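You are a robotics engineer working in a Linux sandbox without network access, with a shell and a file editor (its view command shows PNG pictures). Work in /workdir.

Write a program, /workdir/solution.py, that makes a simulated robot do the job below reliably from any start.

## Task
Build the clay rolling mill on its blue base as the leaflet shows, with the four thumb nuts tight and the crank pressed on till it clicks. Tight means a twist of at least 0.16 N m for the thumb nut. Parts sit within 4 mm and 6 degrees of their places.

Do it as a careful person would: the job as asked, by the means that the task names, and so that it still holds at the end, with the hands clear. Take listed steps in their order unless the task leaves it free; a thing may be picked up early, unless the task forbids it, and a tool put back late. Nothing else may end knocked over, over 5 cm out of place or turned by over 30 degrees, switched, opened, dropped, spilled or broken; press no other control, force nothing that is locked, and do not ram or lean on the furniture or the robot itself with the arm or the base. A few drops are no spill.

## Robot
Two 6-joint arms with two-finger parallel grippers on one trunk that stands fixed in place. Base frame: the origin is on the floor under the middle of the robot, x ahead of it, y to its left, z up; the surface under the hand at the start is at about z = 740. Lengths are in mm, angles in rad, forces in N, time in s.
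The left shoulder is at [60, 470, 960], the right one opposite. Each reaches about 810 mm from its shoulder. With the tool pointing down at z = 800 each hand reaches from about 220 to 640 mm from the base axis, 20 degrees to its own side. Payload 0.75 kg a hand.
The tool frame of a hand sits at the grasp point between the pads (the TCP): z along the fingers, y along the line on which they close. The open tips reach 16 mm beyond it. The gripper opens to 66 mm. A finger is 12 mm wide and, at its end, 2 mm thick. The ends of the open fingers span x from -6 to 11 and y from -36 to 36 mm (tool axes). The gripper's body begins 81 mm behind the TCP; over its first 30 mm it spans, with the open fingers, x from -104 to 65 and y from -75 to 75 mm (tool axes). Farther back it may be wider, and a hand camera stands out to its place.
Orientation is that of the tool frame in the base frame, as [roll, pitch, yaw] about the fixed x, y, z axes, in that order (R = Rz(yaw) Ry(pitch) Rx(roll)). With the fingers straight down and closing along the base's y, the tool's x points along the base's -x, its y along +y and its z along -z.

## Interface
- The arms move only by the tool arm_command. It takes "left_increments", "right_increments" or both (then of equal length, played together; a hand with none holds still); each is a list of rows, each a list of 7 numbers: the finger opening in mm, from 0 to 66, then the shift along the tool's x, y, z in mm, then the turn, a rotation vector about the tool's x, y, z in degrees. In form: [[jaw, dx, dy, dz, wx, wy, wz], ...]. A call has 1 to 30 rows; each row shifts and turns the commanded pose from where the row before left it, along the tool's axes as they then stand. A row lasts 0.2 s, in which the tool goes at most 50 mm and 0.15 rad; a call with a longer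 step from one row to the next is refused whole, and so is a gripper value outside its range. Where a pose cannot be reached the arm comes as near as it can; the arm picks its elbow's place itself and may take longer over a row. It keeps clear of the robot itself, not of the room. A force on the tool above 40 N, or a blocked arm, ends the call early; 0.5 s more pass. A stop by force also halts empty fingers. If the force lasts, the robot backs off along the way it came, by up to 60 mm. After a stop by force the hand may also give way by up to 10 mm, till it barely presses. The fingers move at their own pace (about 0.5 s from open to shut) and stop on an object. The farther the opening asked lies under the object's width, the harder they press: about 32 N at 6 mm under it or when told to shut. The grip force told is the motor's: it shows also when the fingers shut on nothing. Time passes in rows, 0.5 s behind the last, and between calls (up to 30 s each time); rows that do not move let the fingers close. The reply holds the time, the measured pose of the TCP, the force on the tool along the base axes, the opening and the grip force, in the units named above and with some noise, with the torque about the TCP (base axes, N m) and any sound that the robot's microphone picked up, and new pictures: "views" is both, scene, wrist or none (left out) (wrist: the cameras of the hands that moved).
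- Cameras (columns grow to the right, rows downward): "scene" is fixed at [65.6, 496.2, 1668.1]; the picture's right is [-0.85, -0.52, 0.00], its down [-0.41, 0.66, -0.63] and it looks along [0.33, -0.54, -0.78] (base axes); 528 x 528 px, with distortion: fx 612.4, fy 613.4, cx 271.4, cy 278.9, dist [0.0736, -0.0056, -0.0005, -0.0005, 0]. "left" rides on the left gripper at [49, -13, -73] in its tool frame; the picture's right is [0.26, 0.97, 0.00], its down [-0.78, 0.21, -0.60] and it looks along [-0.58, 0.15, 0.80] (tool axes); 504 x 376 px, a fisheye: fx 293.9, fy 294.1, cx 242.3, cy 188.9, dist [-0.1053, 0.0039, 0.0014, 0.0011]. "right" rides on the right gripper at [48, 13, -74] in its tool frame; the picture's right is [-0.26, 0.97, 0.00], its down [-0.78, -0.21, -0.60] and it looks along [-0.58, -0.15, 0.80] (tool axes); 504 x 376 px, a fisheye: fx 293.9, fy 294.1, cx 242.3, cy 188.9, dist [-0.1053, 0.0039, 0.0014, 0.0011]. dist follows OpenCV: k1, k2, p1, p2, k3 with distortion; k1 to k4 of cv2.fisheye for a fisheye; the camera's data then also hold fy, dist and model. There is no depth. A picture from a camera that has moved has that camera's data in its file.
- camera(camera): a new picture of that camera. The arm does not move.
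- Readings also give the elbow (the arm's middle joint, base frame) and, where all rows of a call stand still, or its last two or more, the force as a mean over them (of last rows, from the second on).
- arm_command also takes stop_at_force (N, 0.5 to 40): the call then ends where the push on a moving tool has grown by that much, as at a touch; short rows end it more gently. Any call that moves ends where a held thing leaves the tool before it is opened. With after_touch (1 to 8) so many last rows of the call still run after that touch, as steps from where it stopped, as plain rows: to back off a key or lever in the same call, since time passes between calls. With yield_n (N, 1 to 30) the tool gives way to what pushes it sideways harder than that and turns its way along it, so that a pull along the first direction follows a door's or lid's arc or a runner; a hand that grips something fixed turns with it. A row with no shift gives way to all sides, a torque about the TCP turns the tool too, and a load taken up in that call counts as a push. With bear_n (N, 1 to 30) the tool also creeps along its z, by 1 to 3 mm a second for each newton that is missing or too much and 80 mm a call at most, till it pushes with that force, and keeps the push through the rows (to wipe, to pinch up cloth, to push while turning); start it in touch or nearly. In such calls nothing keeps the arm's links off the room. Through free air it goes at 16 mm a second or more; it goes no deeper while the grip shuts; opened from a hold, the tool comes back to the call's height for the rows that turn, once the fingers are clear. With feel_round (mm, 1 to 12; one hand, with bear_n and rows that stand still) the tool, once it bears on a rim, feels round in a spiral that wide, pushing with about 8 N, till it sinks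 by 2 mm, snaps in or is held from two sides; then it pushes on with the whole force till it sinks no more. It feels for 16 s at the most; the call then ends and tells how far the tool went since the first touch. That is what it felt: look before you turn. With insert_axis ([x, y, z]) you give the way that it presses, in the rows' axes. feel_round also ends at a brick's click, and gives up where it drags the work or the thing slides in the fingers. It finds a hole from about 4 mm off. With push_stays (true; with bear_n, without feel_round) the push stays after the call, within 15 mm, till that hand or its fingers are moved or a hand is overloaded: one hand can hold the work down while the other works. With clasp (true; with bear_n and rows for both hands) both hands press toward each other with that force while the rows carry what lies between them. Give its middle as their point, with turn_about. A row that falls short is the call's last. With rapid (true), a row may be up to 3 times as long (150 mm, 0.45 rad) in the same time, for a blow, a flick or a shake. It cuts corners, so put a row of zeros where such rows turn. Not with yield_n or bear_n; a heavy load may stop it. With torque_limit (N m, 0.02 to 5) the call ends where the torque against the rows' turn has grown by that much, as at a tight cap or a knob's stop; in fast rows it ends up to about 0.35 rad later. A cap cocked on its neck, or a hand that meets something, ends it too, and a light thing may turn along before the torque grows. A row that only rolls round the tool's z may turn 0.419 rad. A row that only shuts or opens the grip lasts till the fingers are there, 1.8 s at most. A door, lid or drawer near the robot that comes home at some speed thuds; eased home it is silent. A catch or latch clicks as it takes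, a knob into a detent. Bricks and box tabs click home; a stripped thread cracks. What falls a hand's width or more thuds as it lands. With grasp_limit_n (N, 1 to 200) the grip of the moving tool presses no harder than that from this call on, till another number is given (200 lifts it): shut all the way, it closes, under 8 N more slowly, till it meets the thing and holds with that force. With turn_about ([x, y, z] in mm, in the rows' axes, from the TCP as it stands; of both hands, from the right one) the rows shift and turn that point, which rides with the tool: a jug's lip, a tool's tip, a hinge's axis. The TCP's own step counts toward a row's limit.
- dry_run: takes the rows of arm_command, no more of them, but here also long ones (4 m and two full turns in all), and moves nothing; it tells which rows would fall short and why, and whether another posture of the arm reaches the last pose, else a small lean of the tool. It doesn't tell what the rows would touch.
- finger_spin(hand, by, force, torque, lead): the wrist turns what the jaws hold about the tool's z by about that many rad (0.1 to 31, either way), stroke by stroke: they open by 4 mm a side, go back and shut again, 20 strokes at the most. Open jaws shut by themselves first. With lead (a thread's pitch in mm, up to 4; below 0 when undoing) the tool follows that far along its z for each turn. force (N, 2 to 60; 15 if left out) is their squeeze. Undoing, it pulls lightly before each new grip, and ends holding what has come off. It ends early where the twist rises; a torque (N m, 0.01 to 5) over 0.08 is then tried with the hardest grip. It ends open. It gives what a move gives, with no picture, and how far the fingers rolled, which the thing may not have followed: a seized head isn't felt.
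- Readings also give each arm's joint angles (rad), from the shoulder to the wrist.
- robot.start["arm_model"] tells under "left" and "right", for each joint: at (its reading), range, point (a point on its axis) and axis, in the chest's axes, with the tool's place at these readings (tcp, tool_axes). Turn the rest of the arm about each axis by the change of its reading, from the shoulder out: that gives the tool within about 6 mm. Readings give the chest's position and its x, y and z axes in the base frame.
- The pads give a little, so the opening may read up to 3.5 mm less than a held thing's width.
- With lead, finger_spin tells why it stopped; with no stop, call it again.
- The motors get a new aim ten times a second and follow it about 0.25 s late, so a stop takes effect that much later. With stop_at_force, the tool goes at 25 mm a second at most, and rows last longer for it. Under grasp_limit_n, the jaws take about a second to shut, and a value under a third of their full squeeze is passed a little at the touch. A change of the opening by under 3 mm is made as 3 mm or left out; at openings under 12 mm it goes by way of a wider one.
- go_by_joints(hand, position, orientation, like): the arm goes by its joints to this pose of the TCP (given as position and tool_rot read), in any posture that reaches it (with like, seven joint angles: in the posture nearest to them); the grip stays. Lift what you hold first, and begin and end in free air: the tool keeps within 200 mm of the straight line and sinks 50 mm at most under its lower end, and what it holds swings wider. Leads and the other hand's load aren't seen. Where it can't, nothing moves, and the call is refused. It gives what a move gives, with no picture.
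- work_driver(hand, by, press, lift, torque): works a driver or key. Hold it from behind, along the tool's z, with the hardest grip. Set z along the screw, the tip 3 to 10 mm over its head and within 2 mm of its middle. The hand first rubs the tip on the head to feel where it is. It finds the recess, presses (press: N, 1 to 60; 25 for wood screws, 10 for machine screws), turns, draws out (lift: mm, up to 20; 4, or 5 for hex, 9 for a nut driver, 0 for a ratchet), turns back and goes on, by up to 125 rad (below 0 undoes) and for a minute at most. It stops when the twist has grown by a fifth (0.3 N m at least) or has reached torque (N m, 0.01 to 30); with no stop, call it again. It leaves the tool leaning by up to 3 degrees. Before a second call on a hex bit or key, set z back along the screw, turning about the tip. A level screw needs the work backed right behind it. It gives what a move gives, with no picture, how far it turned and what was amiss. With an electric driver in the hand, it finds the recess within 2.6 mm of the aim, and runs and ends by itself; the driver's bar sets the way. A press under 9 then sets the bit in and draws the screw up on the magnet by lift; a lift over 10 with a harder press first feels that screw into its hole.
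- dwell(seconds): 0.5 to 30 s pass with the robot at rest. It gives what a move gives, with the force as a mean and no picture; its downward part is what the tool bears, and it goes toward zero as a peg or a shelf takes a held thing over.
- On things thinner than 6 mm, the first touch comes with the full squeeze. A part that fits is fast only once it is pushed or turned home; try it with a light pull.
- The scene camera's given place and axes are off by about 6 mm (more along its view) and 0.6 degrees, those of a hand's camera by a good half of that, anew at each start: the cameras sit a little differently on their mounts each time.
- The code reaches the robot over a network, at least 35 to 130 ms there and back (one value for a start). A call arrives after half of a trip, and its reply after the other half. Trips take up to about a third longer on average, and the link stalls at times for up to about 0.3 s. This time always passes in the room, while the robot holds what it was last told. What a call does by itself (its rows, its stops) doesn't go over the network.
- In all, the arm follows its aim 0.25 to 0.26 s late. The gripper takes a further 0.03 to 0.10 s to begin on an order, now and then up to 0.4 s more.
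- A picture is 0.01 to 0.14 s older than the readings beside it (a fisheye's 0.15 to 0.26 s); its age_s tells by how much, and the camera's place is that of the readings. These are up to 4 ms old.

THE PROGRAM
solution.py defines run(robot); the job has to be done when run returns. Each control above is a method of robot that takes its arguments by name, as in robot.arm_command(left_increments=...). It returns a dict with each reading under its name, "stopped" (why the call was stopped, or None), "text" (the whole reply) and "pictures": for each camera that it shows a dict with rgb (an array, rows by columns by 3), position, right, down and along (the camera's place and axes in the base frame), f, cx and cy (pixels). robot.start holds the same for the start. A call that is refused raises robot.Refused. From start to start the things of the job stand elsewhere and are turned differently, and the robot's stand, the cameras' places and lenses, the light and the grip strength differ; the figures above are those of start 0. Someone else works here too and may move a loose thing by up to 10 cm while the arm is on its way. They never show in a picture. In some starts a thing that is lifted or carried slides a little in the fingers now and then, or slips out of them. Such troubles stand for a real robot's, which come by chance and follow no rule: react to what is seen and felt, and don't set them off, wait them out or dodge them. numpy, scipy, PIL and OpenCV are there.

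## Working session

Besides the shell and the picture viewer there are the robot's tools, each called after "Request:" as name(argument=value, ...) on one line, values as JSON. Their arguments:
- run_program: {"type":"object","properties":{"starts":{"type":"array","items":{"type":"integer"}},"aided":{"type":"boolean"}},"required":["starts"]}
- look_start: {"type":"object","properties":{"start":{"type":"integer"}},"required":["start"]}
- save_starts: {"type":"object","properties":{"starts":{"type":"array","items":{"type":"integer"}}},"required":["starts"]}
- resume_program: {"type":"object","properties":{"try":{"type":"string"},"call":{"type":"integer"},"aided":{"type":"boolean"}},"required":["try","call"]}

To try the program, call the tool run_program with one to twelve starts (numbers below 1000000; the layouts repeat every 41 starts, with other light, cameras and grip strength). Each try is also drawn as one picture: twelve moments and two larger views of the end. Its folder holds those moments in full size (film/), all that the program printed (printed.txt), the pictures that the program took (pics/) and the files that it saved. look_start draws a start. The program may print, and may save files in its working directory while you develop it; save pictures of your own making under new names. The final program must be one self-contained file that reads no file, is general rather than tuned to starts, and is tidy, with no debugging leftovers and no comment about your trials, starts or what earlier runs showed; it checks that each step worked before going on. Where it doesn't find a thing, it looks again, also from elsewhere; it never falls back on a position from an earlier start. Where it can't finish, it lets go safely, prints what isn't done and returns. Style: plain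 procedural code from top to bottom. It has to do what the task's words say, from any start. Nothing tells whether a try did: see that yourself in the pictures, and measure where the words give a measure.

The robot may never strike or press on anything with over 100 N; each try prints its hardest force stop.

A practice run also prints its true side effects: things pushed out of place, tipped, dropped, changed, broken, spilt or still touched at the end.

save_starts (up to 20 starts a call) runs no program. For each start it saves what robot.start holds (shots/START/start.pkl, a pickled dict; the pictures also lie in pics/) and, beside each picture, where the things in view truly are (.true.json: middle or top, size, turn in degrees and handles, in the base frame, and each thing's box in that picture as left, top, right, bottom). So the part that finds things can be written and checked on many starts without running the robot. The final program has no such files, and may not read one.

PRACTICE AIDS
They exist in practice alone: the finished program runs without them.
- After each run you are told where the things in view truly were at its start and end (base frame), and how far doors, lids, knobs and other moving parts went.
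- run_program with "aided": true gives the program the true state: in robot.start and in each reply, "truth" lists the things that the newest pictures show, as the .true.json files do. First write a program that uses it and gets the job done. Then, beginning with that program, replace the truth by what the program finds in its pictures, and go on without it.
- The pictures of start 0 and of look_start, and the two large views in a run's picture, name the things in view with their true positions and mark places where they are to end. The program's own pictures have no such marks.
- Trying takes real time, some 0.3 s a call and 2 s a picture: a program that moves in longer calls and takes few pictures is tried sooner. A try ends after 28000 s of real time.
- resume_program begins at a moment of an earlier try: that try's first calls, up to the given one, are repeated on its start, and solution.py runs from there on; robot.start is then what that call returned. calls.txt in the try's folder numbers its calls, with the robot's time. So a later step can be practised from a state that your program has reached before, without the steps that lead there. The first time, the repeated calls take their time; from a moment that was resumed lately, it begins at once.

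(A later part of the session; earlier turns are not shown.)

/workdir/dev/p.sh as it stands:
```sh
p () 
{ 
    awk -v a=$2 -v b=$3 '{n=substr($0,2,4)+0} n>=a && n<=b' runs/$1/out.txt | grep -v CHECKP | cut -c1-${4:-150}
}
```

```bash
cd /workdir && cat dev/src/i_task.py
```

```text
# ---------------------------------------------------------------- the job

def both_to(job, poses, pace=6.0):
    """Moves both tools at once, in step, on straight lines."""
    count = int(max(apart(arm.aim, T)[0] for arm, T in zip(job.arms, poses)) / pace) + 1
    moves = []
    for arm, T in zip(job.arms, poses):
        path = [joints_for(arm, between(arm.aim, T, (k + 1) / count)) for k in range(count)]
        moves.append((arm, aims_along(arm, path)))
        arm.aim = T
    return play(job, moves)


def draw_base(job, route):
    """Takes the base by its two near studs and slides it along the route."""
    holds = [stud_hold(job, arm, route) for arm in job.arms]
    if any(hold is None for hold in holds):
        raise Trouble("the hands cannot get at the base's studs")
    for arm, hold in zip(job.arms, holds):
        arm.jaw = 26.0
        travel(job, arm, backed(place_of(job.base) @ hold, 75), alone=arm is job.arms[0])
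        look(job, arm)
        need_mill(job)
        if apart(route[0], place_of(job.base))[0] > 15:
            return
        glide(job, arm, backed(place_of(job.base) @ hold, 40))
        settle(job, arm, backed(place_of(job.base) @ hold, 40), 1.5)
        glide(job, arm, place_of(job.base) @ hold, 8)
        settle(job, arm, place_of(job.base) @ hold, 1.0)
    for arm in job.arms:
        grip(job, arm, 0)
        arm.aim = true_pose(arm)
    if all(near_width(arm, 8) for arm in job.arms):
        aimed = here = upright(job.base)
        holds = [inverse(here) @ true_pose(arm) for arm in job.arms]
        for goal in route[1:]:
            for _ in range(9):
                miss = goal[:3, 3] - here[:3, 3]
                if norm(miss) < 4 and abs(heading(here)) < 1.5 * DEG or apart(aimed, here)[0] > 45:
                    break
                aimed = shift(miss * min(1, 45 / norm(miss))) @ aimed @ spin(-0.6 * Z * heading(here))
                ended = both_to(job, [aimed @ hold for hold in holds])
                left, right = (true_pose(arm)[:3, 3] for arm in job.arms)
                across = [holds[0][:3, 3] - holds[1][:3, 3], left - right]
                R = turn(Z * np.diff([np.arctan2(v[1], v[0]) for v in across])[0])
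                middle = (left + right - R @ (holds[0][:3, 3] + holds[1][:3, 3])) / 2
                here = frame(R, [*middle[:2], TABLE])
                if not ended:
                    aimed = here
                    for arm in job.arms:
                        arm.aim = true_pose(arm)
        both_to(job, [true_pose(arm) for arm in job.arms])
        put_on_table(job, job.base, here, 5, 3)
    for arm in job.arms:
        grip(job, arm, 26)
    for arm in job.arms:
        glide(job, arm, backed(true_pose(arm), 75))
        look(job, arm)
    for arm in job.arms:
        park(job, arm)


def persist(job, tries, step, *arguments):
    """Repeats a step till it tells that it is done. After a mishap it starts anew from what is seen."""
    trouble = Trouble("it takes too many steps")
    for _ in range(tries):
        try:
            empty_hands(job)
            if step(job, *arguments):
                return
        except Lost:
            raise
        except Trouble as mishap:
            trouble = mishap
    raise trouble


def bring_base_near(job):
    """One step toward having the base where both hands can work on it upright."""
    find_base(job)
    if job.route is None or apart(job.route[0], place_of(job.base))[0] > 15:
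        job.route = route_for_base(job)
    if awkwardness(job, upright(job.base)) < awkwardness(job, job.route[-1]) + 1.5:
        return True
    for kind in KINDS[1:]:
        search(job, kind, lambda: all_there(job, kind))
    way = next_clearing(job, job.route)
    if way is None:
        draw_base(job, job.route)
    else:
        move_part(job, way)
    return False


# ---------------------------------------------------------------- fitting the parts

ROLL_END, PITCH, TIGHT = 2.8, 1.25, 0.3


def tool_for(job, arm, seat, distance_out):
    """Where the tool stands when the part that it holds is that far from its seat."""
    return place_of(job.base) @ shift(seat.out * distance_out) @ seat.goal @ inverse(arm.held.pose)


def way_left(job, seat, thing):
    return seat.out @ (inverse(place_of(job.base)) @ place_of(thing) - seat.goal)[:3, 3]


def aim_at_seat(job, arm, seat):
    """Chooses how the held part is to sit, from how it lies in the fingers now."""
    way = way_to_fit(job, arm, seat, place_of(job.base), inverse(arm.held.pose), arm.width, obstacles(job), 2.5)
    if way.cost == np.inf:
        raise Trouble(f"the {seat.kind.name} cannot be fitted as it is held")
    seat.goal, seat.drop = inverse(place_of(job.base)) @ way.goal, way.drop


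def back_out(job, arm, seat):
    """Gives up on a part that does not go in. Its like may be in the seat already."""
    seat.doubtful = seat.kind.count > 1
    glide(job, arm, tool_for(job, arm, seat, seat.entry + 22), 8)
    raise Trouble(f"the {seat.kind.name} does not go in")


def rub_on(job, arm, seat):
    """Bears the crank's hub lightly on the end of the shaft and rubs it round there. Tells whether it has slipped on."""
    glide(job, arm, tool_for(job, arm, seat, 9), 3)
    for k in range(9):
        left, aside = way_left(job, seat, arm.held), 0.5 * np.sqrt(k) * turn(Y * 2.4 * k)[:, 2]
        if left < 13.7:
            return True
        nudge(job, arm, correction(arm, shift(aside) @ tool_for(job, arm, seat, left), arm.held.pose[:3, 3], (0.3,) * 3)[0])
    return False


def start_part(job, arm, seat):
    """Brings the held part onto its studs or its shaft, or into its grooves. Tells how far it has still to go."""
    depth = 9 if seat.kind in (NUT, CRANK) else max(seat.drop, seat.entry - 14)
    u, v = across(seat.out)
    for aside in (0 * u, 0 * u, u, -u, v, -v):
        glide(job, arm, tool_for(job, arm, seat, seat.entry + 5), 8)
        settle(job, arm, tool_for(job, arm, seat, seat.entry + 5), 1.0, arm.held.pose[:3, 3], tries=5)
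        check_hand(job, arm)
        aside = shift(1.5 * aside)
        settle(job, arm, aside @ tool_for(job, arm, seat, seat.entry + 4), 0.4, arm.held.pose[:3, 3])
        if rub_on(job, arm, seat) if seat.kind is CRANK else feed(job, arm, aside @ tool_for(job, arm, seat, depth), 3) < 3.5:
            return depth
    back_out(job, arm, seat)


def tuck_board(job, arm, seat):
    """Dips one corner of the board's foot into the pocket, slides it into the pocket's corner and stands the board up."""
    def tipped(corner, share, inset, depth):
        low = seat.pose[:3, 3] + corner * (9.5, 29.5, 0)
        tilt = spin(share * np.array([-2.5 * corner[1], 5 * corner[0], 0]) * DEG, low)
        aside = shift((1.1 - inset) * corner + (seat.entry - depth) * Z)
        return place_of(job.base) @ aside @ tilt @ seat.goal @ inverse(arm.held.pose)

    corners = sorted((np.array([s, t, 0]) for s in PAIR for t in PAIR), key=lambda c: strain(arm, tipped(c, 1, 3, -5), 2.5))
    at_first = arm.held.pose
    for corner in corners[0], corners[0], corners[1]:
        glide(job, arm, tipped(corner, 1, 3, -6), 8)
        settle(job, arm, tipped(corner, 1, 3, -6), 1.0, arm.held.pose[:3, 3], tries=5)
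        check_hand(job, arm)
        settle(job, arm, tipped(corner, 1, 3, -3), 0.5, arm.held.pose[:3, 3])
        for stage in (1, 3, 3), (1, -2, 4.5), (0.6, -0.5, 7.5), (0, 1.1, 8.5):
            feed(job, arm, tipped(corner, *stage), 2)
        check_hand(job, arm)
        if way_left(job, seat, arm.held) < 3:
            return 0
        if apart(at_first, arm.held.pose)[1] > 8:
            break
    back_out(job, arm, seat)


def hand_over(job, arm, seat, pose):
    """From now on the base carries the seat's part. The work on it may have moved the base a little."""
    arm.held, seat.part = None, seat.part or arm.held
    seat.part.carrier, seat.part.pose = job.base, pose
    loosen(job, job.base, (0.5, 0.5, 0), (0, 0, 0.3))
    loosen(job, seat.part, (0.7, 0.7, 1.5), 0.7, afresh=True)


def lower_part(job, arm, seat, depth):
    """Lowers a block, a roller or a board and lets it go. A block is kept outward, where it passes the roller's end."""
    outward = place_of(job.base)[:3, 1] * np.sign(seat.pose[1, 3])
    for aside in (1.2, 3, 4.5):
        short = 0
        while depth > seat.drop and short < 3.5:
            depth = max(seat.drop, depth - 30)
            short = feed(job, arm, shift(aside * outward) @ tool_for(job, arm, seat, depth), 8)
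        if short < 3.5 or aside == 4.5:
            break
        depth += short + 8
        glide(job, arm, shift((aside + 1.5) * outward) @ tool_for(job, arm, seat, depth), 4)
    centred = tool_for(job, arm, seat, way_left(job, seat, arm.held))
    ease(job, arm)
    grip(job, arm, arm.width + (12 if clearance(job, true_pose(arm), arm.width + 12, obstacles(job)) > 1.5 else 6))
    hand_over(job, arm, seat, seat.goal)
    glide(job, arm, backed(centred, 25), 10)


def draw_tight(job, arm):
    """Turns a nut on in small steps, as long as the fingers stay on it. Tells whether the twist has come to TIGHT."""
    twists, start = [0], true_pose(arm)
    while len(twists) < 12 and arm.joints[5] < ROLL_END + 0.1 and apart(start, true_pose(arm))[0] < 4:
        roll(job, arm, joints_of(arm, arm.command)[5] + 3 * DEG)
        twists.append(job.reply[arm.name + "_torque"][2])
        if min(twists[-2:]) > TIGHT - 0.05 and max(twists[-2:]) > TIGHT:
            return True
    return False


def nut_height(seat):
    return seat.part.pose[2, 3] - seat.pose[2, 3]


def over_nut(job, arm, seat, height):
    """The tool upright on a stud's axis, that high over the cap, and turned as it is now."""
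    here = true_pose(arm)
    return frame(turn(np.cross(Z, here[:3, 2])) @ here[:3, :3], apply(place_of(job.base) @ seat.pose, Z * height))


def over_cap(job, arm, seat):
    return (true_pose(arm) - place_of(job.base) @ seat.pose)[2, 3]


def grip_nut(job, arm, seat):
    """Turns the open fingers back, clear above the nut on its stud, and takes it anew. Tells whether they hold it."""
    for _ in range(3):
        glide(job, arm, over_nut(job, arm, seat, 44 + nut_height(seat)), 10)
        roll(job, arm, -ROLL_END)
        look(job, arm)
        need_mill(job)
        low = 24 + 0.7 * nut_height(seat)
        settle(job, arm, over_nut(job, arm, seat, low + 19), 1.0, slack=(0.5, 0.5, 2), tries=3)
        glide(job, arm, over_nut(job, arm, seat, low), 7)
        settle(job, arm, over_nut(job, arm, seat, low), 1.2, slack=(0.5, 0.5, 1.2), tries=4)
        if -3.5 < over_cap(job, arm, seat) - low < 4.5:
            ease(job, arm)
            grip(job, arm, 0)
            return near_width(arm, 25)
    return False


def tighten(job, arm, seat, height):
    """Runs the nut that the fingers hold on its stud down the thread, stroke by stroke, and draws it tight."""
    for _ in range(16):
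        before = arm.joints[5]
        met = not roll(job, arm, ROLL_END, 0.4 if height > 3.5 else 0.2, torque_limit=0.12)
        seat.tight = met and over_cap(job, arm, seat) > 19.5 and draw_tight(job, arm)
        height -= PITCH * (arm.joints[5] - before) / (2 * np.pi)
        grip(job, arm, 37)
        realign(job, arm)
        hand_over(job, arm, seat, shift(Z * max(height, 0)) @ seat.pose)
        if seat.tight:
            return
        if not grip_nut(job, arm, seat):
            break
        height = nut_height(seat)
    grip(job, arm, 37)


def press_crank(job, arm, seat):
    """Presses the crank along its shaft, straight and ever harder, till it clicks, and lets it go."""
    hub, inward, job.clicked = arm.held.pose[:3, 3], -place_of(job.base)[:3, :3] @ seat.out, False
    for _ in range(8):
        left = way_left(job, seat, arm.held)
        if left > 2 and not job.clicked:
            nudge(job, arm, correction(arm, tool_for(job, arm, seat, left - 2.5), hub, (0.5,) * 3)[0])
    for force in range(6, 32, 2):
        left = way_left(job, seat, arm.held)
        if -30 < left < 9 and not job.clicked:
            push(job, arm, tool_for(job, arm, seat, left), hub, force * inward)
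    ease(job, arm)
    slid = -way_left(job, seat, arm.held)
    if slid > 2:
        put_on_table(job, job.base, shift(slid * inward) @ job.base.pose, 1.5 + slid / 5, 1 + slid / 8)
    if not job.clicked:
        glide(job, arm, tool_for(job, arm, seat, seat.entry + 15), 5)
        raise Trouble("the crank does not click")
    grip(job, arm, 14)
    hand_over(job, arm, seat, seat.goal)
    glide(job, arm, shift(-3 * Y) @ backed(true_pose(arm), 25), 8)


def sits(job, arm, seat):
    """Takes a look, and tells whether the part is in its seat rather than hung up above it or gone."""
    if seat.kind is CRANK:
        guesses = [seat.pose @ spin(Y * a * DEG) for a in range(0, 360, 12)]
    else:
        guesses = [shift(Z * up) @ seat.goal @ spin(7 * DEG * tilt)
                   for up in (0, 4, 8, 14, *range(20, int(seat.entry) + 5, 8)) for tilt in (0 * X, X, -X, Y, -Y)]
    refit(job, look(job, arm), arm, seat.part, guesses, 1.5, 3)
    off, axis = inverse(seat.goal) @ seat.part.pose, 1 if seat.kind in (IDLER, DRIVER, CRANK) else 2
    return just_seen(job, seat.part) and norm(off[:3, 3]) < 4.5 and off[axis, axis] > np.cos(6 * DEG)


def check_seat(job, arm, seat):
    """Draws the hand back and looks at a fitted part from up to three places. One that does not sit is loose again."""
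    glide(job, arm, shift(Z * 30) @ true_pose(arm))
    thing, views = seat.part, views_of(job, spot(seat.part))[:2]
    while not sits(job, arm, seat):
        if not views:
            need_mill(job)
            if not just_seen(job, thing):
                seat.part = None
                forget(job, thing)
            elif seat.kind is not NUT:
                seat.part, thing.pose, thing.carrier = None, place_of(thing), None
                loosen(job, thing, 2, 2, afresh=True)
            raise Trouble(f"the {seat.kind.name} does not sit in its place")
        arm, T = views.pop(0)
        arm.jaw = 66.0
        travel(job, arm, T)
        hand_over(job, arm, seat, seat.goal)
    seat.done = seat.kind is not NUT or seat.tight


def fit_part(job, arm, seat):
    """Brings the held part to its seat, leaves it there and makes sure that it sits."""
    aim_at_seat(job, arm, seat)
    travel(job, arm, tool_for(job, arm, seat, seat.entry + 22))
    check_hand(job, arm)
    need_mill(job)
    aim_at_seat(job, arm, seat)
    depth = tuck_board(job, arm, seat) if seat.kind is BOARD else start_part(job, arm, seat)
    if seat.kind is NUT:
        tighten(job, arm, seat, 7.0)
    elif seat.kind is CRANK:
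        press_crank(job, arm, seat)
    else:
        lower_part(job, arm, seat, depth)
    check_seat(job, arm, seat)


def return_to_seat(job, seat):
    """Goes back to a nut that is not tight, or sees whether a part that fell over its seat has dropped into it."""
    find_base(job)
    site, cloud = place_of(job.base), obstacles(job, seat.part)
    _, arm, hold = fitting_holds(job, seat, site, cloud)[0]
    T = way_to_fit(job, arm, seat, site, hold.tool, hold.width, cloud).goal @ hold.tool
    arm.jaw, seat.goal = 42.0 if seat.kind is NUT else 66.0, seat.pose
    seat.part = seat.part or add_thing(job, seat.kind, seat.pose, 1, 1)
    hand_over(job, arm, seat, seat.pose)
    travel(job, arm, backed(T, 50))
    if seat.kind is NUT:
        sits(job, arm, seat)
        if just_seen(job, seat.part) and grip_nut(job, arm, seat):
            tighten(job, arm, seat, nut_height(seat))
        grip(job, arm, 37)
    check_seat(job, arm, seat)


def fill_seat(job, seat):
    """One step toward having a part in this seat."""
    fallen, job.fallen = job.fallen, None
    over_seat = fallen is seat.kind and norm((job.last_place[fallen.name] - apply(place_of(job.base), seat.pose[:3, 3]))[:2]) < 15
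    if seat.part is not None or seat.doubtful or over_seat and seat.kind is not CRANK:
        seat.doubtful = False
        return_to_seat(job, seat)
        return seat.done
    if fallen is not None:
        look_for(job, fallen, lambda: all_there(job, fallen), widely=False)
    if seat is job.seats[0] and not bring_base_near(job):
        return False
    find_base(job)
    search(job, seat.kind, lambda: loose(job, seat.kind))
    thing = max(loose(job, seat.kind), key=lambda t: on_mill(job, t))
    site, cloud = place_of(job.base), obstacles(job, thing)
    fitting = fitting_holds(job, seat, site, cloud)
    way = direct_way(job, seat.kind, place_of(thing), [] if stance_of(thing).then else fitting, cloud)
    if way.cost < np.inf:
        take(job, thing, way)
        fit_part(job, way.arm, seat)
        return seat.done
    way = next_move(job, thing, fitting, mill_cloud(job, site, seat), GRID[:0])
    if way.cost == np.inf:
        thing.doubtful = not on_mill(job, thing)
        raise Trouble(f"no hand gets hold of the {seat.kind.name}")
    move_part(job, way)
    return False


def begin(robot):
    arms = [make_arm(robot.start, name) for name in ("left", "right")]
    return Record(robot=robot, arms=arms, seats=make_seats(), things=[], base=None, route=None, count=0, looks=0,
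                  edge=195, leaflet=(700, 0), last_place={}, fallen=None, clicked=False,
                  watched=np.zeros(len(GRID)), bare=np.zeros(len(GRID)))


def clear_hands(job):
    for arm in job.arms:
        park(job, arm)
    return True


def run(robot):
    job = begin(robot)
    try:
        persist(job, 3, survey)
        for seat in job.seats:
            if not seat.done:
                persist(job, 40 if seat is job.seats[0] else 14, fill_seat, seat)
    except Trouble as trouble:
        print(f"Stopped, as {trouble}. Not fitted:", ", ".join(seat.kind.name for seat in job.seats if not seat.done))
    try:
        persist(job, 3, clear_hands)
    except Trouble as trouble:
        print(f"The hands are not clear, as {trouble}.")
```

```bash
cd /workdir && . dev/p.sh; p 049_start26 235 330 170 | head -90; ls runs/049_start26 | grep -v '^v' | head -40; cat dev/s3.py; cat dev/tail.py
```

```text
[ 235]       settle [0.9 0.2 0.5] [ 0.2 -0.   0.1] F [-2.7  3.5  2.6]
[ 236]       feed [378.9  21.4 795.8] miss [ 0.1 -1.1  1.1] [-0.  -0.1 -0. ] F [-0.6  0.8  5. ]
[ 236]       lower_part left seat:idle roller[ 0.  0. 46.] 2
[ 237]         feed [378.9  21.4 793.8] miss [-0.4  0.8 -0.2] [0.2 0.1 0. ] F [-13.7  19.3   2.7]
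[ 239]         grip l 44 gap 44.1 force 0.1
[ 242]       look l gap44.1 bas106:0.8/0.9/s1.5 idl124:1.0/1.0/s1.5 bea116:1.0/1.0/s2.7 bea131:1.0/1.0/s2.6
[ 242]   SEATED idle roller seen True [ 0.1 -0.9  0.2 -0.2 -0.  -0.1]
[ 242] fill_seat seat:feed board[45.  0.  8.]
[ 242]   take feed board#168@[ 629. -145.  740.] way(right c8.3 lean30 at[  0.  -48.2  70. ] jaw66)
[ 247]     look r gap66.0 fee168:1.0/0.9/s1.6 spa125:1.0/0.9/s1.9
[ 249]     look r gap66.0 spa125:1.0/1.0/s2.0 thu176:1.0/1.0/s1.2
[ 249]     TROUBLE the feed board is not where it was
[ 249] fill_seat seat:feed board[45.  0.  8.]
[ 249]   take feed board#180@[ 590. -354.  740.] way(right c4.5 lean-20 at[ 0.  25.  65.5] jaw66)
[ 252]     look r gap66.0 fee180:1.0/1.0/s1.7
[ 254]     look r gap66.0 fee180:1.0/1.0/s1.1 thu176:0.9/1.0/s1.5
[ 254]     settle [ 0.  -0.1 -0.8] [ 0.1 -0.1  0.2] F [1.9 1.6 5.7]
[ 261]     settle [-0.3  0.6 -0.7] [0.3 0.3 0.1] F [ 3.2  0.7 -6.6]
[ 262]     grip r 0 gap 51.0 force 32.9
[ 264]     look r gap51.0 thu176:0.9/1.0/s1.3 fee180:1.0/1.0/s0.6 HELD  [ 0.3  0.2 70.5]
[ 264]     fit_part right seat:feed board[45.  0.  8.]
[ 268]       look r gap51.0 bas106:0.9/0.9/s1.5 idl124:1.0/0.9/s1.0 fee180:0.9/1.0/s0.6 bea116:1.0/1.0/s1.7 HELD  [ 0.1  0.2 70.5]
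[ 269]       settle [0.3 0.1 0.3] [-0.  -0.2 -0.1] F [17.2 18.3 -7.4]
[ 270]       look r gap51.0 bas106:0.9/0.9/s1.2 idl124:0.9/0.9/s1.0 fee180:0.9/1.0/s0.7 bea116:0.9/1.0/s1.5 HELD  [-0.1  0.2 70.4]
[ 278]       settle [0.5 0.8 3. ] [ 0.4 -0.1  0.1] F [12.6 14.2 -7.7]
[ 279]       feed [420.5  -4.  819.9] miss [0.5 0.4 0.4] [ 0.2 -0.1  0.2] F [-1.6 -1.4  6.1]
[ 282]       feed [415.6  -9.1 818.4] miss [-1.5  1.3 -1.6] [-0.3  0.7  0. ] F [17.1 19.7 -6.4]
[ 285]       feed [419.3  -6.4 815.2] miss [-1.4  0.1 -1.2] [ 0.1 -0.1  0.1] F [3.8 2.9 7.4]
[ 288]       feed [424.4  -3.  813.7] miss [-0.2  0.   0.5] [ 0.1 -0.4 -0.1] F [-10.3 -13.4   6.4]
[ 289]       look r gap51.0 bas106:0.8/0.9/s1.1 spa125:1.0/0.9/s0.5 idl124:0.8/0.9/s1.4 fee180:0.8/1.0/s2.1 bea116:1.0/1.0/s1.1 HELD  [ 0.8  0.1 69.9]
[ 289]       lower_part right seat:feed board[45.  0.  8.] 0
[ 291]         grip r 58 gap 58.2 force 0.1
[ 294]       look r gap58.2 bas106:0.8/0.9/s3.1 idl124:1.0/0.9/s2.2 fee180:0.8/1.0/s1.2 bea116:1.0/1.0/s1.5 bea131:0.9/1.0/s1.0
[ 294]   SEATED feed board seen True [-0.4  0.2  1.  -0.1  0.3 -0.1]
[ 294] fill_seat seat:feed board[-45.   0.   8.]
[ 297]   look r gap66.0 bas106:0.9/1.0/s1.2
[ 300]   look r gap66.0 
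[ 300]   examine  [659.7 -62.1 755. ]
[ 303]     look r gap66.0 bas106:0.9/1.0/s0.7 spa125:1.0/1.0/s1.1 thu117:0.9/0.8/s1.5
[ 306]     look r gap66.0 spa125:1.0/1.0/s1.1
[ 309]     look r gap66.0 bas106:0.7/1.0/s2.5 spa125:1.0/1.0/s1.8
[ 309]     FALLEN feed board [660. -62. 755.] None [(3.8, 3, 0), (3.8, 3, 0), (3.8, 3, 0), (3.7, 4, 1)]
[ 309]   examine  [ 733.9 -137.2  755. ]
[ 312]     look r gap66.0 spa125:1.0/0.9/s1.3
[ 315]     look r gap66.0 spa125:1.0/0.9/s1.7 thu176:0.8/0.9/s1.4
[ 318]     look r gap66.0 bas106:0.8/1.0/s2.1 spa125:1.0/1.0/s2.1 thu176:1.0/0.9/s2.0
[ 318]     FALLEN feed board [ 734. -137.  755.] None [(2.6, -9, 0), (2.5, 6, 1), (2.4, 9, 0), (2.4, -9, 0)]
[ 321]   look r gap66.0 bas106:0.7/1.0/s2.3
[ 321]   examine  [274.   17.5 755. ]
[ 326]     look l gap66.0 bas106:0.8/0.9/s1.5
calls.txt
ck_107.pkl
ck_142.pkl
ck_151.pkl
ck_173.pkl
ck_184.pkl
ck_207.pkl
ck_220.pkl
ck_242.pkl
ck_249.pkl
ck_264.pkl
ck_294.pkl
ck_336.pkl
ck_341.pkl
ck_344.pkl
ck_358.pkl
ck_361.pkl
ck_386.pkl
ck_389.pkl
ck_403.pkl
ck_41.pkl
ck_418.pkl
ck_421.pkl
ck_446.pkl
ck_449.pkl
ck_465.pkl
ck_487.pkl
ck_490.pkl
ck_501.pkl
ck_506.pkl
ck_532.pkl
ck_535.pkl
ck_546.pkl
ck_552.pkl
ck_564.pkl
ck_567.pkl
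ck_592.pkl
ck_64.pkl
ck_85.pkl
f0309.pkl
exec(open('/workdir/dev/off.py').read())
for f in sys.argv[1:]:
    job,kind,p,sh=ck(f);shots=[]
    for name,reply,lens,camera,col,free in sh:
        arm=job.arms[name=='right'];take_readings(arm,reply)
        v=open_view(lens);v.known,v.fits=np.zeros_like(v.free),[];hide_fingers(v,arm);sort_colours(v,arm);v.camera=camera;shots.append((arm,reply,v))
    n=job.count;find_fallen(job,kind,p,shots);t=job.things[-1]
    print(f[-22:],kind.name,(spot(t).round(),place_of(t)[2,:3].round(1),round(t.votes,1)) if t.number>=n else None)


# ================================================================ DEV ONLY
import pickle, sys, time, os, traceback, functools
np.set_printoptions(suppress=True, linewidth=200, precision=1)
DEV = Record(calls=0, job=None, depth=0, t0=time.time(), clock=0, truth=[])
ALLKINDS = {k.name: k for k in KINDS + [REST]}
NAMES = {'rolling mill base': BASE, 'bearing block': BEARING, 'spacer block': SPACER, 'cap block': CAP, 'idle roller': IDLER, 'drive roller': DRIVER, 'feed board': BOARD, 'thumb nut': NUT, 'hand crank': CRANK, 'roller rest': REST}
def say(*a):
    print(f'[{DEV.calls:4d}]' + '  ' * DEV.depth, *a, file=DEV.out, flush=True)
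class Spy:
    def __init__(s, robot): s.r = robot; s.start = robot.start; s.Refused = robot.Refused
    def __getattr__(s, n):
        f = getattr(s.r, n)
        def g(**kw):
            DEV.calls += 1
            try: r = f(**kw)
            except s.Refused as e:
                say('!! REFUSED', n, str(e)[:200]); raise
            DEV.clock = r.get('clock', DEV.clock)
            if r.get('truth'): DEV.truth = r['truth']['things'] if isinstance(r['truth'], dict) else r['truth']
            extra = [l for l in r['text'].split('\n') if l.strip() and not l.startswith(('clock', 'left_', 'right_', 'chest', 'It is shown', 'picture', 'Picture'))]
            if (r.get('stopped') and 'torque grew' not in r['stopped']) or 'out of reach' in r['text'] or 'heard' in r['text']: say('!!', n, 'stopped:', str(r.get('stopped'))[:90], '|', ' / '.join(l for l in extra if not l.startswith(('stopped', 'left joints', 'right joints')))[:300])
            DEV.trace.append((DEV.calls, n, {k: v for k, v in kw.items() if 'incr' not in k}, dict({k: v for k, v in r.items() if k not in ('pictures', 'truth')}, cmd=[(a.command, a.way.copy()) for a in DEV.job.arms] if DEV.job else None, rows={k: len(v) for k, v in kw.items() if 'incr' in k})))
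            return r
        return g
class Pk(pickle.Pickler):
    def persistent_id(s, o):
        if isinstance(o, Spy): return 'robot'
        if isinstance(o, Record) and ALLKINDS.get(getattr(o, 'name', None)) is o: return o.name
class Up(pickle.Unpickler):
    def persistent_load(s, i): return DEV.robot if i == 'robot' else ALLKINDS[i]
def slim(job):
    j = Record(**vars(job)); j.reply = {k: v for k, v in job.reply.items() if k != 'pictures'}; return j
def checkpoint(job, label):
    with open(f'ck_{DEV.calls}.pkl', 'wb') as f: Pk(f).dump(slim(job))
    say('CHECKPOINT', label, f'clock {DEV.clock:.0f} real {time.time()-DEV.t0:.0f}')
def brief(v):
    if isinstance(v, Record):
        if hasattr(v, 'joints'): return v.name
        if hasattr(v, 'carrier'): return f'{v.kind.name}#{v.number}@{spot(v).round()}' + (f'up{place_of(v)[2,:3].round(1)}v{v.votes:.1f}' if v.strayed or place_of(v)[2,2] < .9 else '')
        if hasattr(v, 'entry'): return f'seat:{v.kind.name}{v.pose[:3,3]}'
        if hasattr(v, 'hold'): return f'way({v.arm.name} c{v.cost:.1f} lean{v.hold.lean} at{v.hold.tool[:3,3]} jaw{v.jaw})'
        if hasattr(v, 'take'): return f'move({brief(v.thing)} c{v.cost:.1f} to {v.goal[:3,3].round()})'
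        return ''
    if isinstance(v, np.ndarray): return str(v[:3, 3] if v.shape == (4, 4) else v if v.size < 8 else '')
    if isinstance(v, list): return '[' + ' '.join(map(brief, v[:3])) + ']'
    return f'{v:.1f}' if isinstance(v, float) else str(v)
def traced(name, ck=False, after=None, quiet=False):
    f = globals().get(name)
    if f is None: return
    def g(job, *a, **kw):
        DEV.job = job
        if ck and hasattr(job, 'reply') and not (name == 'fill_seat' and a[0].part is not None): checkpoint(job, name)
        if not quiet: say(name, *map(brief, a))
        DEV.depth += 1
        try: r = f(job, *a, **kw)
        except Trouble as t:
            if not hasattr(t, 'said'): say('TROUBLE', t); t.said = 1
            raise
        finally: DEV.depth -= 1
        if after: after(r, job, *a, **kw)
        elif r is not None and r is not True and r is not False: say(name, '->', brief(r))
        return r
    globals()[name] = g
def overlay(job, view, arm, sc=1.5):
    im = cv2.resize((255 * (view.lens['rgb'][:, :, ::-1] / 255.) ** .75).astype(np.uint8), None, fx=sc, fy=sc, interpolation=cv2.INTER_CUBIC)
    cam = inverse(true_pose(arm) @ arm.mount); sc_ = [(t, cam @ place_of(t)) for t in job.things]
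    for t, C in sc_:
        if C[2, 3] < -50 or norm(C[:3, 3]) > 420: continue
        e = outline(t.kind, inverse(C)[:3, 3]); e = e[in_sight(view, t.kind, C, e[:, :3], [(o.kind, inverse(D)) for o, D in sc_ if o is not t and norm(D[:3, 3] - C[:3, 3]) < 200])]
        if len(e):
            for q in project(view.lens, apply(C, e[:, :3])): cv2.circle(im, tuple(np.round(((q + .5) * sc - .5) * 4).astype(int)), 3, (255, 0, 255) if t.seen_at == job.looks else (0, 255, 255), -1, cv2.LINE_AA, 2)
    return im[::-1, ::-1]
def after_look(view, job, arm):
    cv2.imwrite(f'v{DEV.calls:04d}.jpg', overlay(job, view, arm), [1, 85])
    near = [(t, r) for t, r in view.fits if r.range < 230 or t is job.base]
    say('look', arm.name[0], f'gap{arm.gap:.1f}', ' '.join(f'{t.kind.name[:3]}{t.number}:{r.share:.1f}/{r.support:.1f}/s{r.surprise:.1f}' for t, r in near), *([f'HELD {"" if just_seen(job, arm.held) else "UNSEEN"}', to_step(arm.held.pose)[:3]] if arm.held else []))
def after_settle(r, job, arm, T, within=0.6, point=(0, 0, 0), *a, **kw):
    m = correction(arm, T, point, (1, 1, 1))[1]; say('settle', m[:3], m[3:] / DEG, 'F', np.array(job.reply[arm.name + '_contact_force']))
def after_lower(r, job, arm, T, *a, **kw):
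    m = correction(arm, T, (0, 0, 0), (1, 1, 1))[1]; say('feed', T[:3, 3], 'miss', m[:3], m[3:] / DEG, 'F', np.array(job.reply[arm.name + '_contact_force']))
def after_grip(r, job, arm, *a, **kw): say('grip', arm.name[0], a[0], 'gap', arm.gap, 'force', job.reply[arm.name + '_finger_force'])
_study = study
def study(job, arm, picture):
    if job.base is not None:
        with open(f's{DEV.calls:04d}.pkl', 'wb') as f: Pk(f).dump((slim(job), arm.name, picture, DEV.truth))
    return _study(job, arm, picture)
_refit = refit
def refit(job, view, arm, thing, *a, **kw):
    p, n = thing.pose, len(view.fits); r = _refit(job, view, arm, thing, *a, **kw)
    if len(view.fits) > n: say('refit', thing.kind.name, to_step(inverse(p) @ thing.pose) / [1, 1, 1, DEG, DEG, DEG], f'{view.fits[-1][1].support:.2f}')
    return r
_find_fallen, _try_guess = find_fallen, try_guess
def find_fallen(job, kind, p, shots):
    with open(f'f{DEV.calls:04d}.pkl', 'wb') as f: Pk(f).dump((slim(job), kind, p, [(a.name, {k: v for k, v in r.items() if k != 'pictures'}, v.lens, v.camera, v.colours[kind.colour], np.packbits(v.free)) for a, r, v in shots]))
    DEV.merits = []; n = job.count; _find_fallen(job, kind, p, shots); t = job.things[-1]
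    say('FALLEN', kind.name, p.round(), brief(t) if t.number >= n else None, sorted(DEV.merits)[::-1][:4])
def try_guess(job, kind, T, propped, shots, keep=False):
    m = _try_guess(job, kind, T, propped, shots, keep)
    if not keep: DEV.merits.append((round(float(m), 1), int(T[2, 2] * 10), int(propped)))
    return m
_forget = forget
def forget(job, thing):
    if job.base is not None and thing.seen and not thing.doubtful: say('FORGET', brief(thing))
    _forget(job, thing)
def dev_wrap():
    for n in ('bring_base_near', 'move_part', 'draw_base', 'fill_seat', 'fit_part', 'tighten', 'press_crank'): traced(n, True)
    traced('roll', after=lambda r, job, arm, *a, **kw: say('roll', r, round(arm.joints[5] / DEG, 1), 'tz', job.reply[arm.name + '_torque'][2]), quiet=True)
    for n in ('take', 'set_down', 'clear_hands', 'examine', 'lower_part', 'return_to_seat'): traced(n)
    def after_fit(r, job, arm, seat):
        t = seat.part; say('SEATED', seat.kind.name, 'seen', just_seen(job, t), to_step(inverse(seat.goal) @ t.pose) / [1, 1, 1, DEG, DEG, DEG])
    traced('fit_part', after=after_fit, quiet=True)
    traced('look', after=after_look, quiet=True); traced('settle', after=after_settle, quiet=True); traced('feed', after=after_lower, quiet=True); traced('grip', after=after_grip, quiet=True)
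_run, _begin, _survey = run, begin, survey
def run(robot):
    global begin, survey
    DEV.out = open('out.txt', 'w'); DEV.robot = Spy(robot); DEV.trace = []; dev_wrap()
    try:
        if RESUME:
            job = Up(open(f'/workdir/runs/{RESUME[0]}/ck_{RESUME[1]}.pkl', 'rb')).load(); DEV.calls = RESUME[1]
            for k, v in dict(route=None, last_place={}, clicked=False, fallen=None).items(): vars(job).setdefault(k, v)
            if 'left_position' in robot.start: note_reply(job, robot.start)
            for s_, n_ in zip(job.seats, make_seats()):
                for k in ('pose', 'entry', 'out'): setattr(s_, k, getattr(n_, k))
            for a_ in job.arms: vars(a_).setdefault('lead', np.zeros(6)); vars(a_).setdefault('sent', a_.command)
            for t_ in job.things:
                for k, v in dict(strayed=False, doubtful=False, shown=0.0, votes=vars(t_).get('long_end', 0.0)).items(): vars(t_).setdefault(k, v)
            for s_ in job.seats: vars(s_).setdefault('done', s_.part is not None); vars(s_).setdefault('doubtful', False)
            DEV.job = job
            begin, survey = (lambda r: job), (lambda j: True)
            if 'experiment' in globals(): return experiment(job)
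        elif 'experiment' in globals():
            job = begin(DEV.robot); DEV.job = job; survey(job); return experiment(job)
        _run(DEV.robot)
    except Exception:
        say(traceback.format_exc()); print('CRASH', traceback.format_exc()[-600:])
    finally:
        say('END', f'clock {DEV.clock:.0f} real {time.time()-DEV.t0:.0f}'); pickle.dump(DEV.trace, open('trace.pkl', 'wb'))
```

```bash
cd /workdir && cat dev/mont.py dev/off.py; python3 dev/mont.py 0.6 3 0 runs/049_start26/v0247.jpg runs/049_start26/v0249.jpg runs/049_start26/v0300.jpg runs/049_start26/v0303.jpg runs/049_start26/v0306.jpg runs/049_start26/v0309.jpg
```

```text
import cv2,numpy as np,sys
# usage: mont.py scale cols flip files...
sc=float(sys.argv[1]);cols=int(sys.argv[2]);flip=int(sys.argv[3])
ims=[]
for f in sys.argv[4:]:
    i=cv2.imread(f)
    if flip: i=i[::-1,::-1]
    i=cv2.resize(i,None,fx=sc,fy=sc,interpolation=cv2.INTER_CUBIC)
    cv2.putText(i,f.split('/')[-1][:-4],(5,18),0,0.6,(0,255,255),2)
    ims.append(i)
H=max(i.shape[0] for i in ims);W=max(i.shape[1] for i in ims)
ims=[cv2.copyMakeBorder(i,0,H-i.shape[0],0,W-i.shape[1],0) for i in ims]
while len(ims)%cols: ims.append(ims[0]*0)
cv2.imwrite('/workdir/pics/m.png',np.vstack([np.hstack(ims[i:i+cols]) for i in range(0,len(ims),cols)]))
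import glob,pickle,sys,time,json
exec(''.join(open(f).read() for f in sorted(glob.glob('/workdir/dev/src/[a-y]*.py'))))
np.set_printoptions(suppress=True,linewidth=170,precision=2)
NAMES={'rolling mill base':BASE,'bearing block':BEARING,'spacer block':SPACER,'cap block':CAP,'idle roller':IDLER,'drive roller':DRIVER,'feed board':BOARD,'thumb nut':NUT,'hand crank':CRANK,'roller rest':REST}
def tpose(t):
    k=NAMES[t['name']];c=np.array(t['centre']);y=t['yaw']*DEG
    if k in(IDLER,DRIVER): return frame(turn(Z*(y+np.pi)),c)@shift([0,10*(k is DRIVER),0])
    if k is CRANK: return frame(turn(Z*y),c)@shift([-22.5,27,0])
    return frame(turn(Z*(y+np.pi/2)),[c[0],c[1],740])
def alltruth(log):
    T={}
    for r in log:
        tr=r.get('truth',[]);tr=tr['things'] if isinstance(tr,dict) else tr
        for t in tr:
            if t['name'] in NAMES: T[(t['name'],round(t['centre'][0]/4),round(t['centre'][1]/4))]=t
    return [(NAMES[t['name']],tpose(t)) for t in T.values()]
def newjob(start):
    job=Record(arms=[make_arm(start,h) for h in('left','right')],things=[],count=0,doubt=np.diag(np.tile(ARM_SPREAD,2)**2),looks=0,robot=None,leaflet=(700,0),edge=195,seats=make_seats(),fallen=None,last_place={},base=None,watched=np.zeros(len(GRID)),bare=np.zeros(len(GRID)))
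    for a in job.arms: a.mount=find_mount(a,[start['pictures'][a.name]])
    return job
def overlay(job,view,arm,sc=1.25,things=None):
    im=cv2.resize((255*(view.lens['rgb'][:,:,::-1]/255.)**.75).astype(np.uint8),None,fx=sc,fy=sc,interpolation=cv2.INTER_CUBIC)
    cam=inverse(true_pose(arm)@arm.mount);sc_=[(t,cam@place_of(t)) for t in job.things]
    for t,C in sc_:
        e=outline(t.kind,inverse(C)[:3,3]);e=e[in_sight(view,t.kind,C,e[:,:3],[(o.kind,inverse(D)) for o,D in sc_ if o is not t])]
        if len(e):
            for q in project(view.lens,apply(C,e[:,:3])): cv2.circle(im,tuple(np.round(((q+.5)*sc-.5)*4).astype(int)),3,(255,0,255) if t.seen_at==job.looks else (0,255,255),-1,cv2.LINE_AA,2)
    return im

def topview(job,sc=.55,extra=None,title=''):
    im=np.zeros((65,121,3),np.uint8);im[...]=(255*job.bare/np.maximum(job.watched,1)).reshape(65,121,1)*.7;im[(job.watched==0).reshape(65,121)]=(80,0,0)
    im=cv2.resize(im[::-1,::-1],None,fx=10*sc,fy=10*sc,interpolation=cv2.INTER_NEAREST)
    f=lambda P:np.c_[(605-P[:,1])*sc,(795-P[:,0])*sc]
    col=dict(blue=(200,90,0),green=(0,160,0),red=(0,0,220),orange=(0,120,255),yellow=(0,220,230),wood=(90,150,200),black=(30,30,30),white=(255,255,255))
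    for t in sorted(job.things,key=lambda t:-t.kind.radius*(t.kind in(BASE,REST))):
        for s,r in zip(t.kind.solids,t.kind.rims): cv2.fillConvexPoly(im,cv2.convexHull(f(apply(place_of(t),r)).astype(np.int32)),col.get(s.colour,(90,60,120)))
    if extra is not None:
        for p in f(extra).astype(int): cv2.circle(im,tuple(p),1,(255,0,255),-1)
    cv2.putText(im,title,(5,15),0,.5,(0,255,255));return im
ALLKINDS={k.name:k for k in KINDS+[REST]}
class Up(pickle.Unpickler):
    def persistent_load(s,i): return None if i=='robot' else ALLKINDS[i]
def snap(f):
    job,name,pic,truth=Up(open(f,'rb')).load();return job,job.arms[name=='right'],pic,truth
def ck(f): return Up(open(f,'rb')).load()
```

View /workdir/pics/m.png

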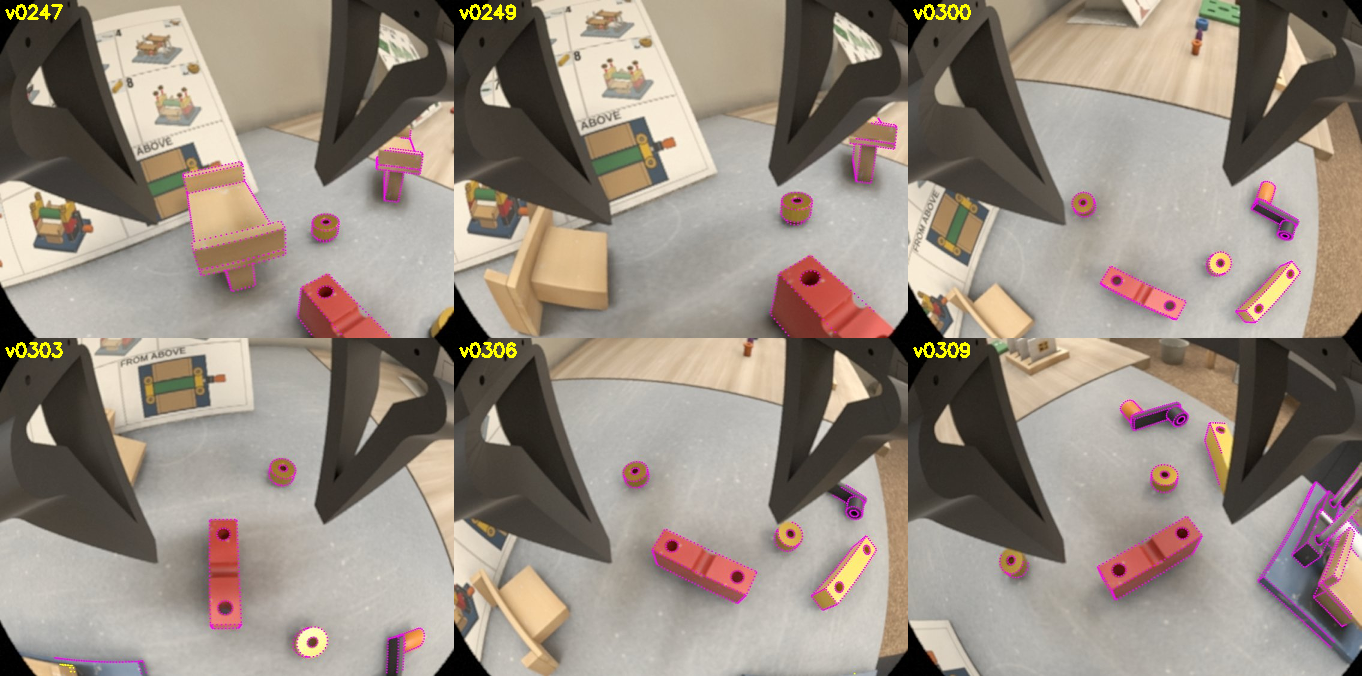

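```bash
cd /workdir && grep -E "FALLEN|TROUBLE|take " runs/049_start26/out.txt | sed -n '8,40p' | cut -c1-170; grep -E "FALLEN" runs/049_start38/out.txt runs/046_start37/out.txt | cut -c1-190
```

```text
[ 249]     TROUBLE the feed board is not where it was
[ 249]   take feed board#180@[ 590. -354.  740.] way(right c4.5 lean-20 at[ 0.  25.  65.5] jaw66)
[ 309]     FALLEN feed board [660. -62. 755.] None [(3.8, 3, 0), (3.8, 3, 0), (3.8, 3, 0), (3.7, 4, 1)]
[ 318]     FALLEN feed board [ 734. -137.  755.] None [(2.6, -9, 0), (2.5, 6, 1), (2.4, 9, 0), (2.4, -9, 0)]
[ 336]     FALLEN feed board [274.  18. 755.] feed board#299@[233.  64. 767.]up[-0.   0.9  0.4]v0.0 [(5.2, 4, 0), (3.0, 9, 0), (2.9, 10, 0), (2.9, 9, 1)]
[ 336]     take feed board#299@[233.  64. 767.]up[-0.   0.9  0.4]v0.0 way(right c0.3 lean20 at[ 0.  57.1 63.8] jaw66)
[ 341]       TROUBLE the feed board is not where it was
[ 341]     take feed board#299@[233.  64. 767.]up[-0.   0.9  0.4]v0.0 way(right c0.3 lean20 at[ 0.  57.1 63.8] jaw66)
[ 344]       TROUBLE the feed board is not where it was
[ 358]     FALLEN feed board [280.  58. 755.] feed board#324@[259.  86. 809.]up[-0. -0. -1.]v0.0 [(8.0, -9, 0), (7.5, -9, 1), (7.3, 4, 1), (5.5, 10, 0)]
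[ 358]     take feed board#324@[259.  86. 809.]up[-0. -0. -1.]v0.0 way(left c0.1 lean-50 at[-0.  27.1 10.9] jaw33)
[ 361]       TROUBLE the feed board is not where it was
[ 372]     FALLEN feed board [258.  86. 774.] None [(5.0, 5, 1), (3.0, 9, 0), (2.9, -9, 1), (2.7, 4, 0)]
[ 386]     FALLEN feed board [279.  58. 755.] feed board#380@[259.  85. 809.]up[-0. -0. -1.]v0.0 [(8.0, -9, 0), (7.9, -9, 0), (5.6, 9, 0), (5.4, 9, 1)]
[ 386]     take feed board#380@[259.  85. 809.]up[-0. -0. -1.]v0.0 way(left c0.1 lean-50 at[-0.  27.1 10.9] jaw33)
[ 389]       TROUBLE the feed board is not where it was
[ 398]     FALLEN feed board [268.  63. 775.] feed board#405@[245.  80. 740.]up[-0. -0.  1.]v0.0 [(8.0, 9, 0), (8.0, -10, 0), (7.8, 9, 0), (7.8, -9, 0)]
[ 398]   take feed board#405@[245.  80. 740.]up[-0. -0.  1.]v0.0 way(left c1.2 lean0 at[ 0.   0.  65.5] jaw66)
[ 403]     TROUBLE the feed board is not where it was
[ 418]     FALLEN feed board [280.  56. 755.] feed board#430@[259.  83. 809.]up[ 0. -0. -1.]v0.0 [(7.7, -9, 0), (7.7, -10, 0), (7.5, 9, 0), (5.7, 9, 1)]
[ 418]     take feed board#430@[259.  83. 809.]up[ 0. -0. -1.]v0.0 way(left c0.1 lean-50 at[-0.  27.1 10.9] jaw33)
[ 421]       TROUBLE the feed board is not where it was
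[ 432]     FALLEN feed board [259.  83. 774.] None [(2.9, 10, 0), (2.9, 4, 0), (2.8, 9, 1), (2.8, 4, 1)]
[ 446]     FALLEN feed board [280.  59. 755.] feed board#479@[261.  86. 810.]up[ 0.1  0.  -1. ]v0.0 [(5.5, -9, 1), (5.2, 9, 0), (5.2, -9, 1), (5.1, 9, 0)]
[ 446]     take feed board#479@[261.  86. 810.]up[ 0.1  0.  -1. ]v0.0 way(left c0.9 lean60 at[-0.  24.   6.5] jaw33)
[ 449]       TROUBLE the feed board is not where it was
[ 460]     FALLEN feed board [257.  86. 775.] feed board#514@[244.  62. 740.]up[-0. -0.  1.]v0.0 [(5.2, 10, 0), (3.0, 9, 0), (3.0, -9, 1), (2.8, 9, 1)]
[ 460]   take feed board#514@[244.  62. 740.]up[-0. -0.  1.]v0.0 way(left c1.4 lean0 at[ 0.   0.  65.5] jaw66)
[ 465]     TROUBLE the feed board is not where it was
[ 473]     FALLEN feed board [244.  62. 775.] None [(4.9, 1, 1), (2.8, 2, 1), (2.8, -9, 1), (2.6, 5, 1)]
[ 487]     FALLEN feed board [281.  58. 755.] feed board#563@[260.  85. 809.]up[ 0.  0. -1.]v0.0 [(8.0, -9, 0), (5.4, -9, 0), (5.2, 10, 0), (5.0, -9, 1)]
[ 487]     take feed board#563@[260.  85. 809.]up[ 0.  0. -1.]v0.0 way(left c0.1 lean-50 at[-0.  27.1 10.9] jaw33)
[ 490]       TROUBLE the feed board is not where it was
runs/049_start38/out.txt:[  53]       FALLEN feed board [288.  55. 755.] None [(2.9, 9, 1), (2.8, 9, 0), (2.6, 9, 1), (2.6, 9, 1)]
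runs/049_start38/out.txt:[  86]       FALLEN feed board [293. 196. 755.] None [(2.9, 9, 1), (2.9, 9, 0), (2.9, -9, 0), (2.9, -9, 0)]
runs/049_start38/out.txt:[ 100]       FALLEN feed board [289. -84. 755.] None [(4.9, -9, 1), (4.6, 9, 0), (2.7, 9, 1), (2.7, -9, 0)]
runs/049_start38/out.txt:[ 124]       FALLEN feed board [ 730. -389.  755.] feed board#335@[ 692. -391.  740.]up[ 0. -0.  1.]v0.0 [(11.3, 9, 0), (11.3, 9, 0), (11.2, 9, 0), (10.8, 9, 1)]
```

```bash
cd /workdir && ls runs/049_start26/v03[45]*.jpg | tr '\n' ' '; python3 dev/mont.py 0.55 3 0 runs/049_start26/v0352.jpg runs/049_start26/v0355.jpg runs/049_start26/v0358.jpg runs/049_start26/v0361.jpg runs/049_start26/v0341.jpg runs/049_start26/v0403.jpg; ls runs/*/f*.pkl | wc -l
```

```text
runs/049_start26/v0341.jpg runs/049_start26/v0344.jpg runs/049_start26/v0349.jpg runs/049_start26/v0352.jpg runs/049_start26/v0355.jpg runs/049_start26/v0358.jpg 157
```

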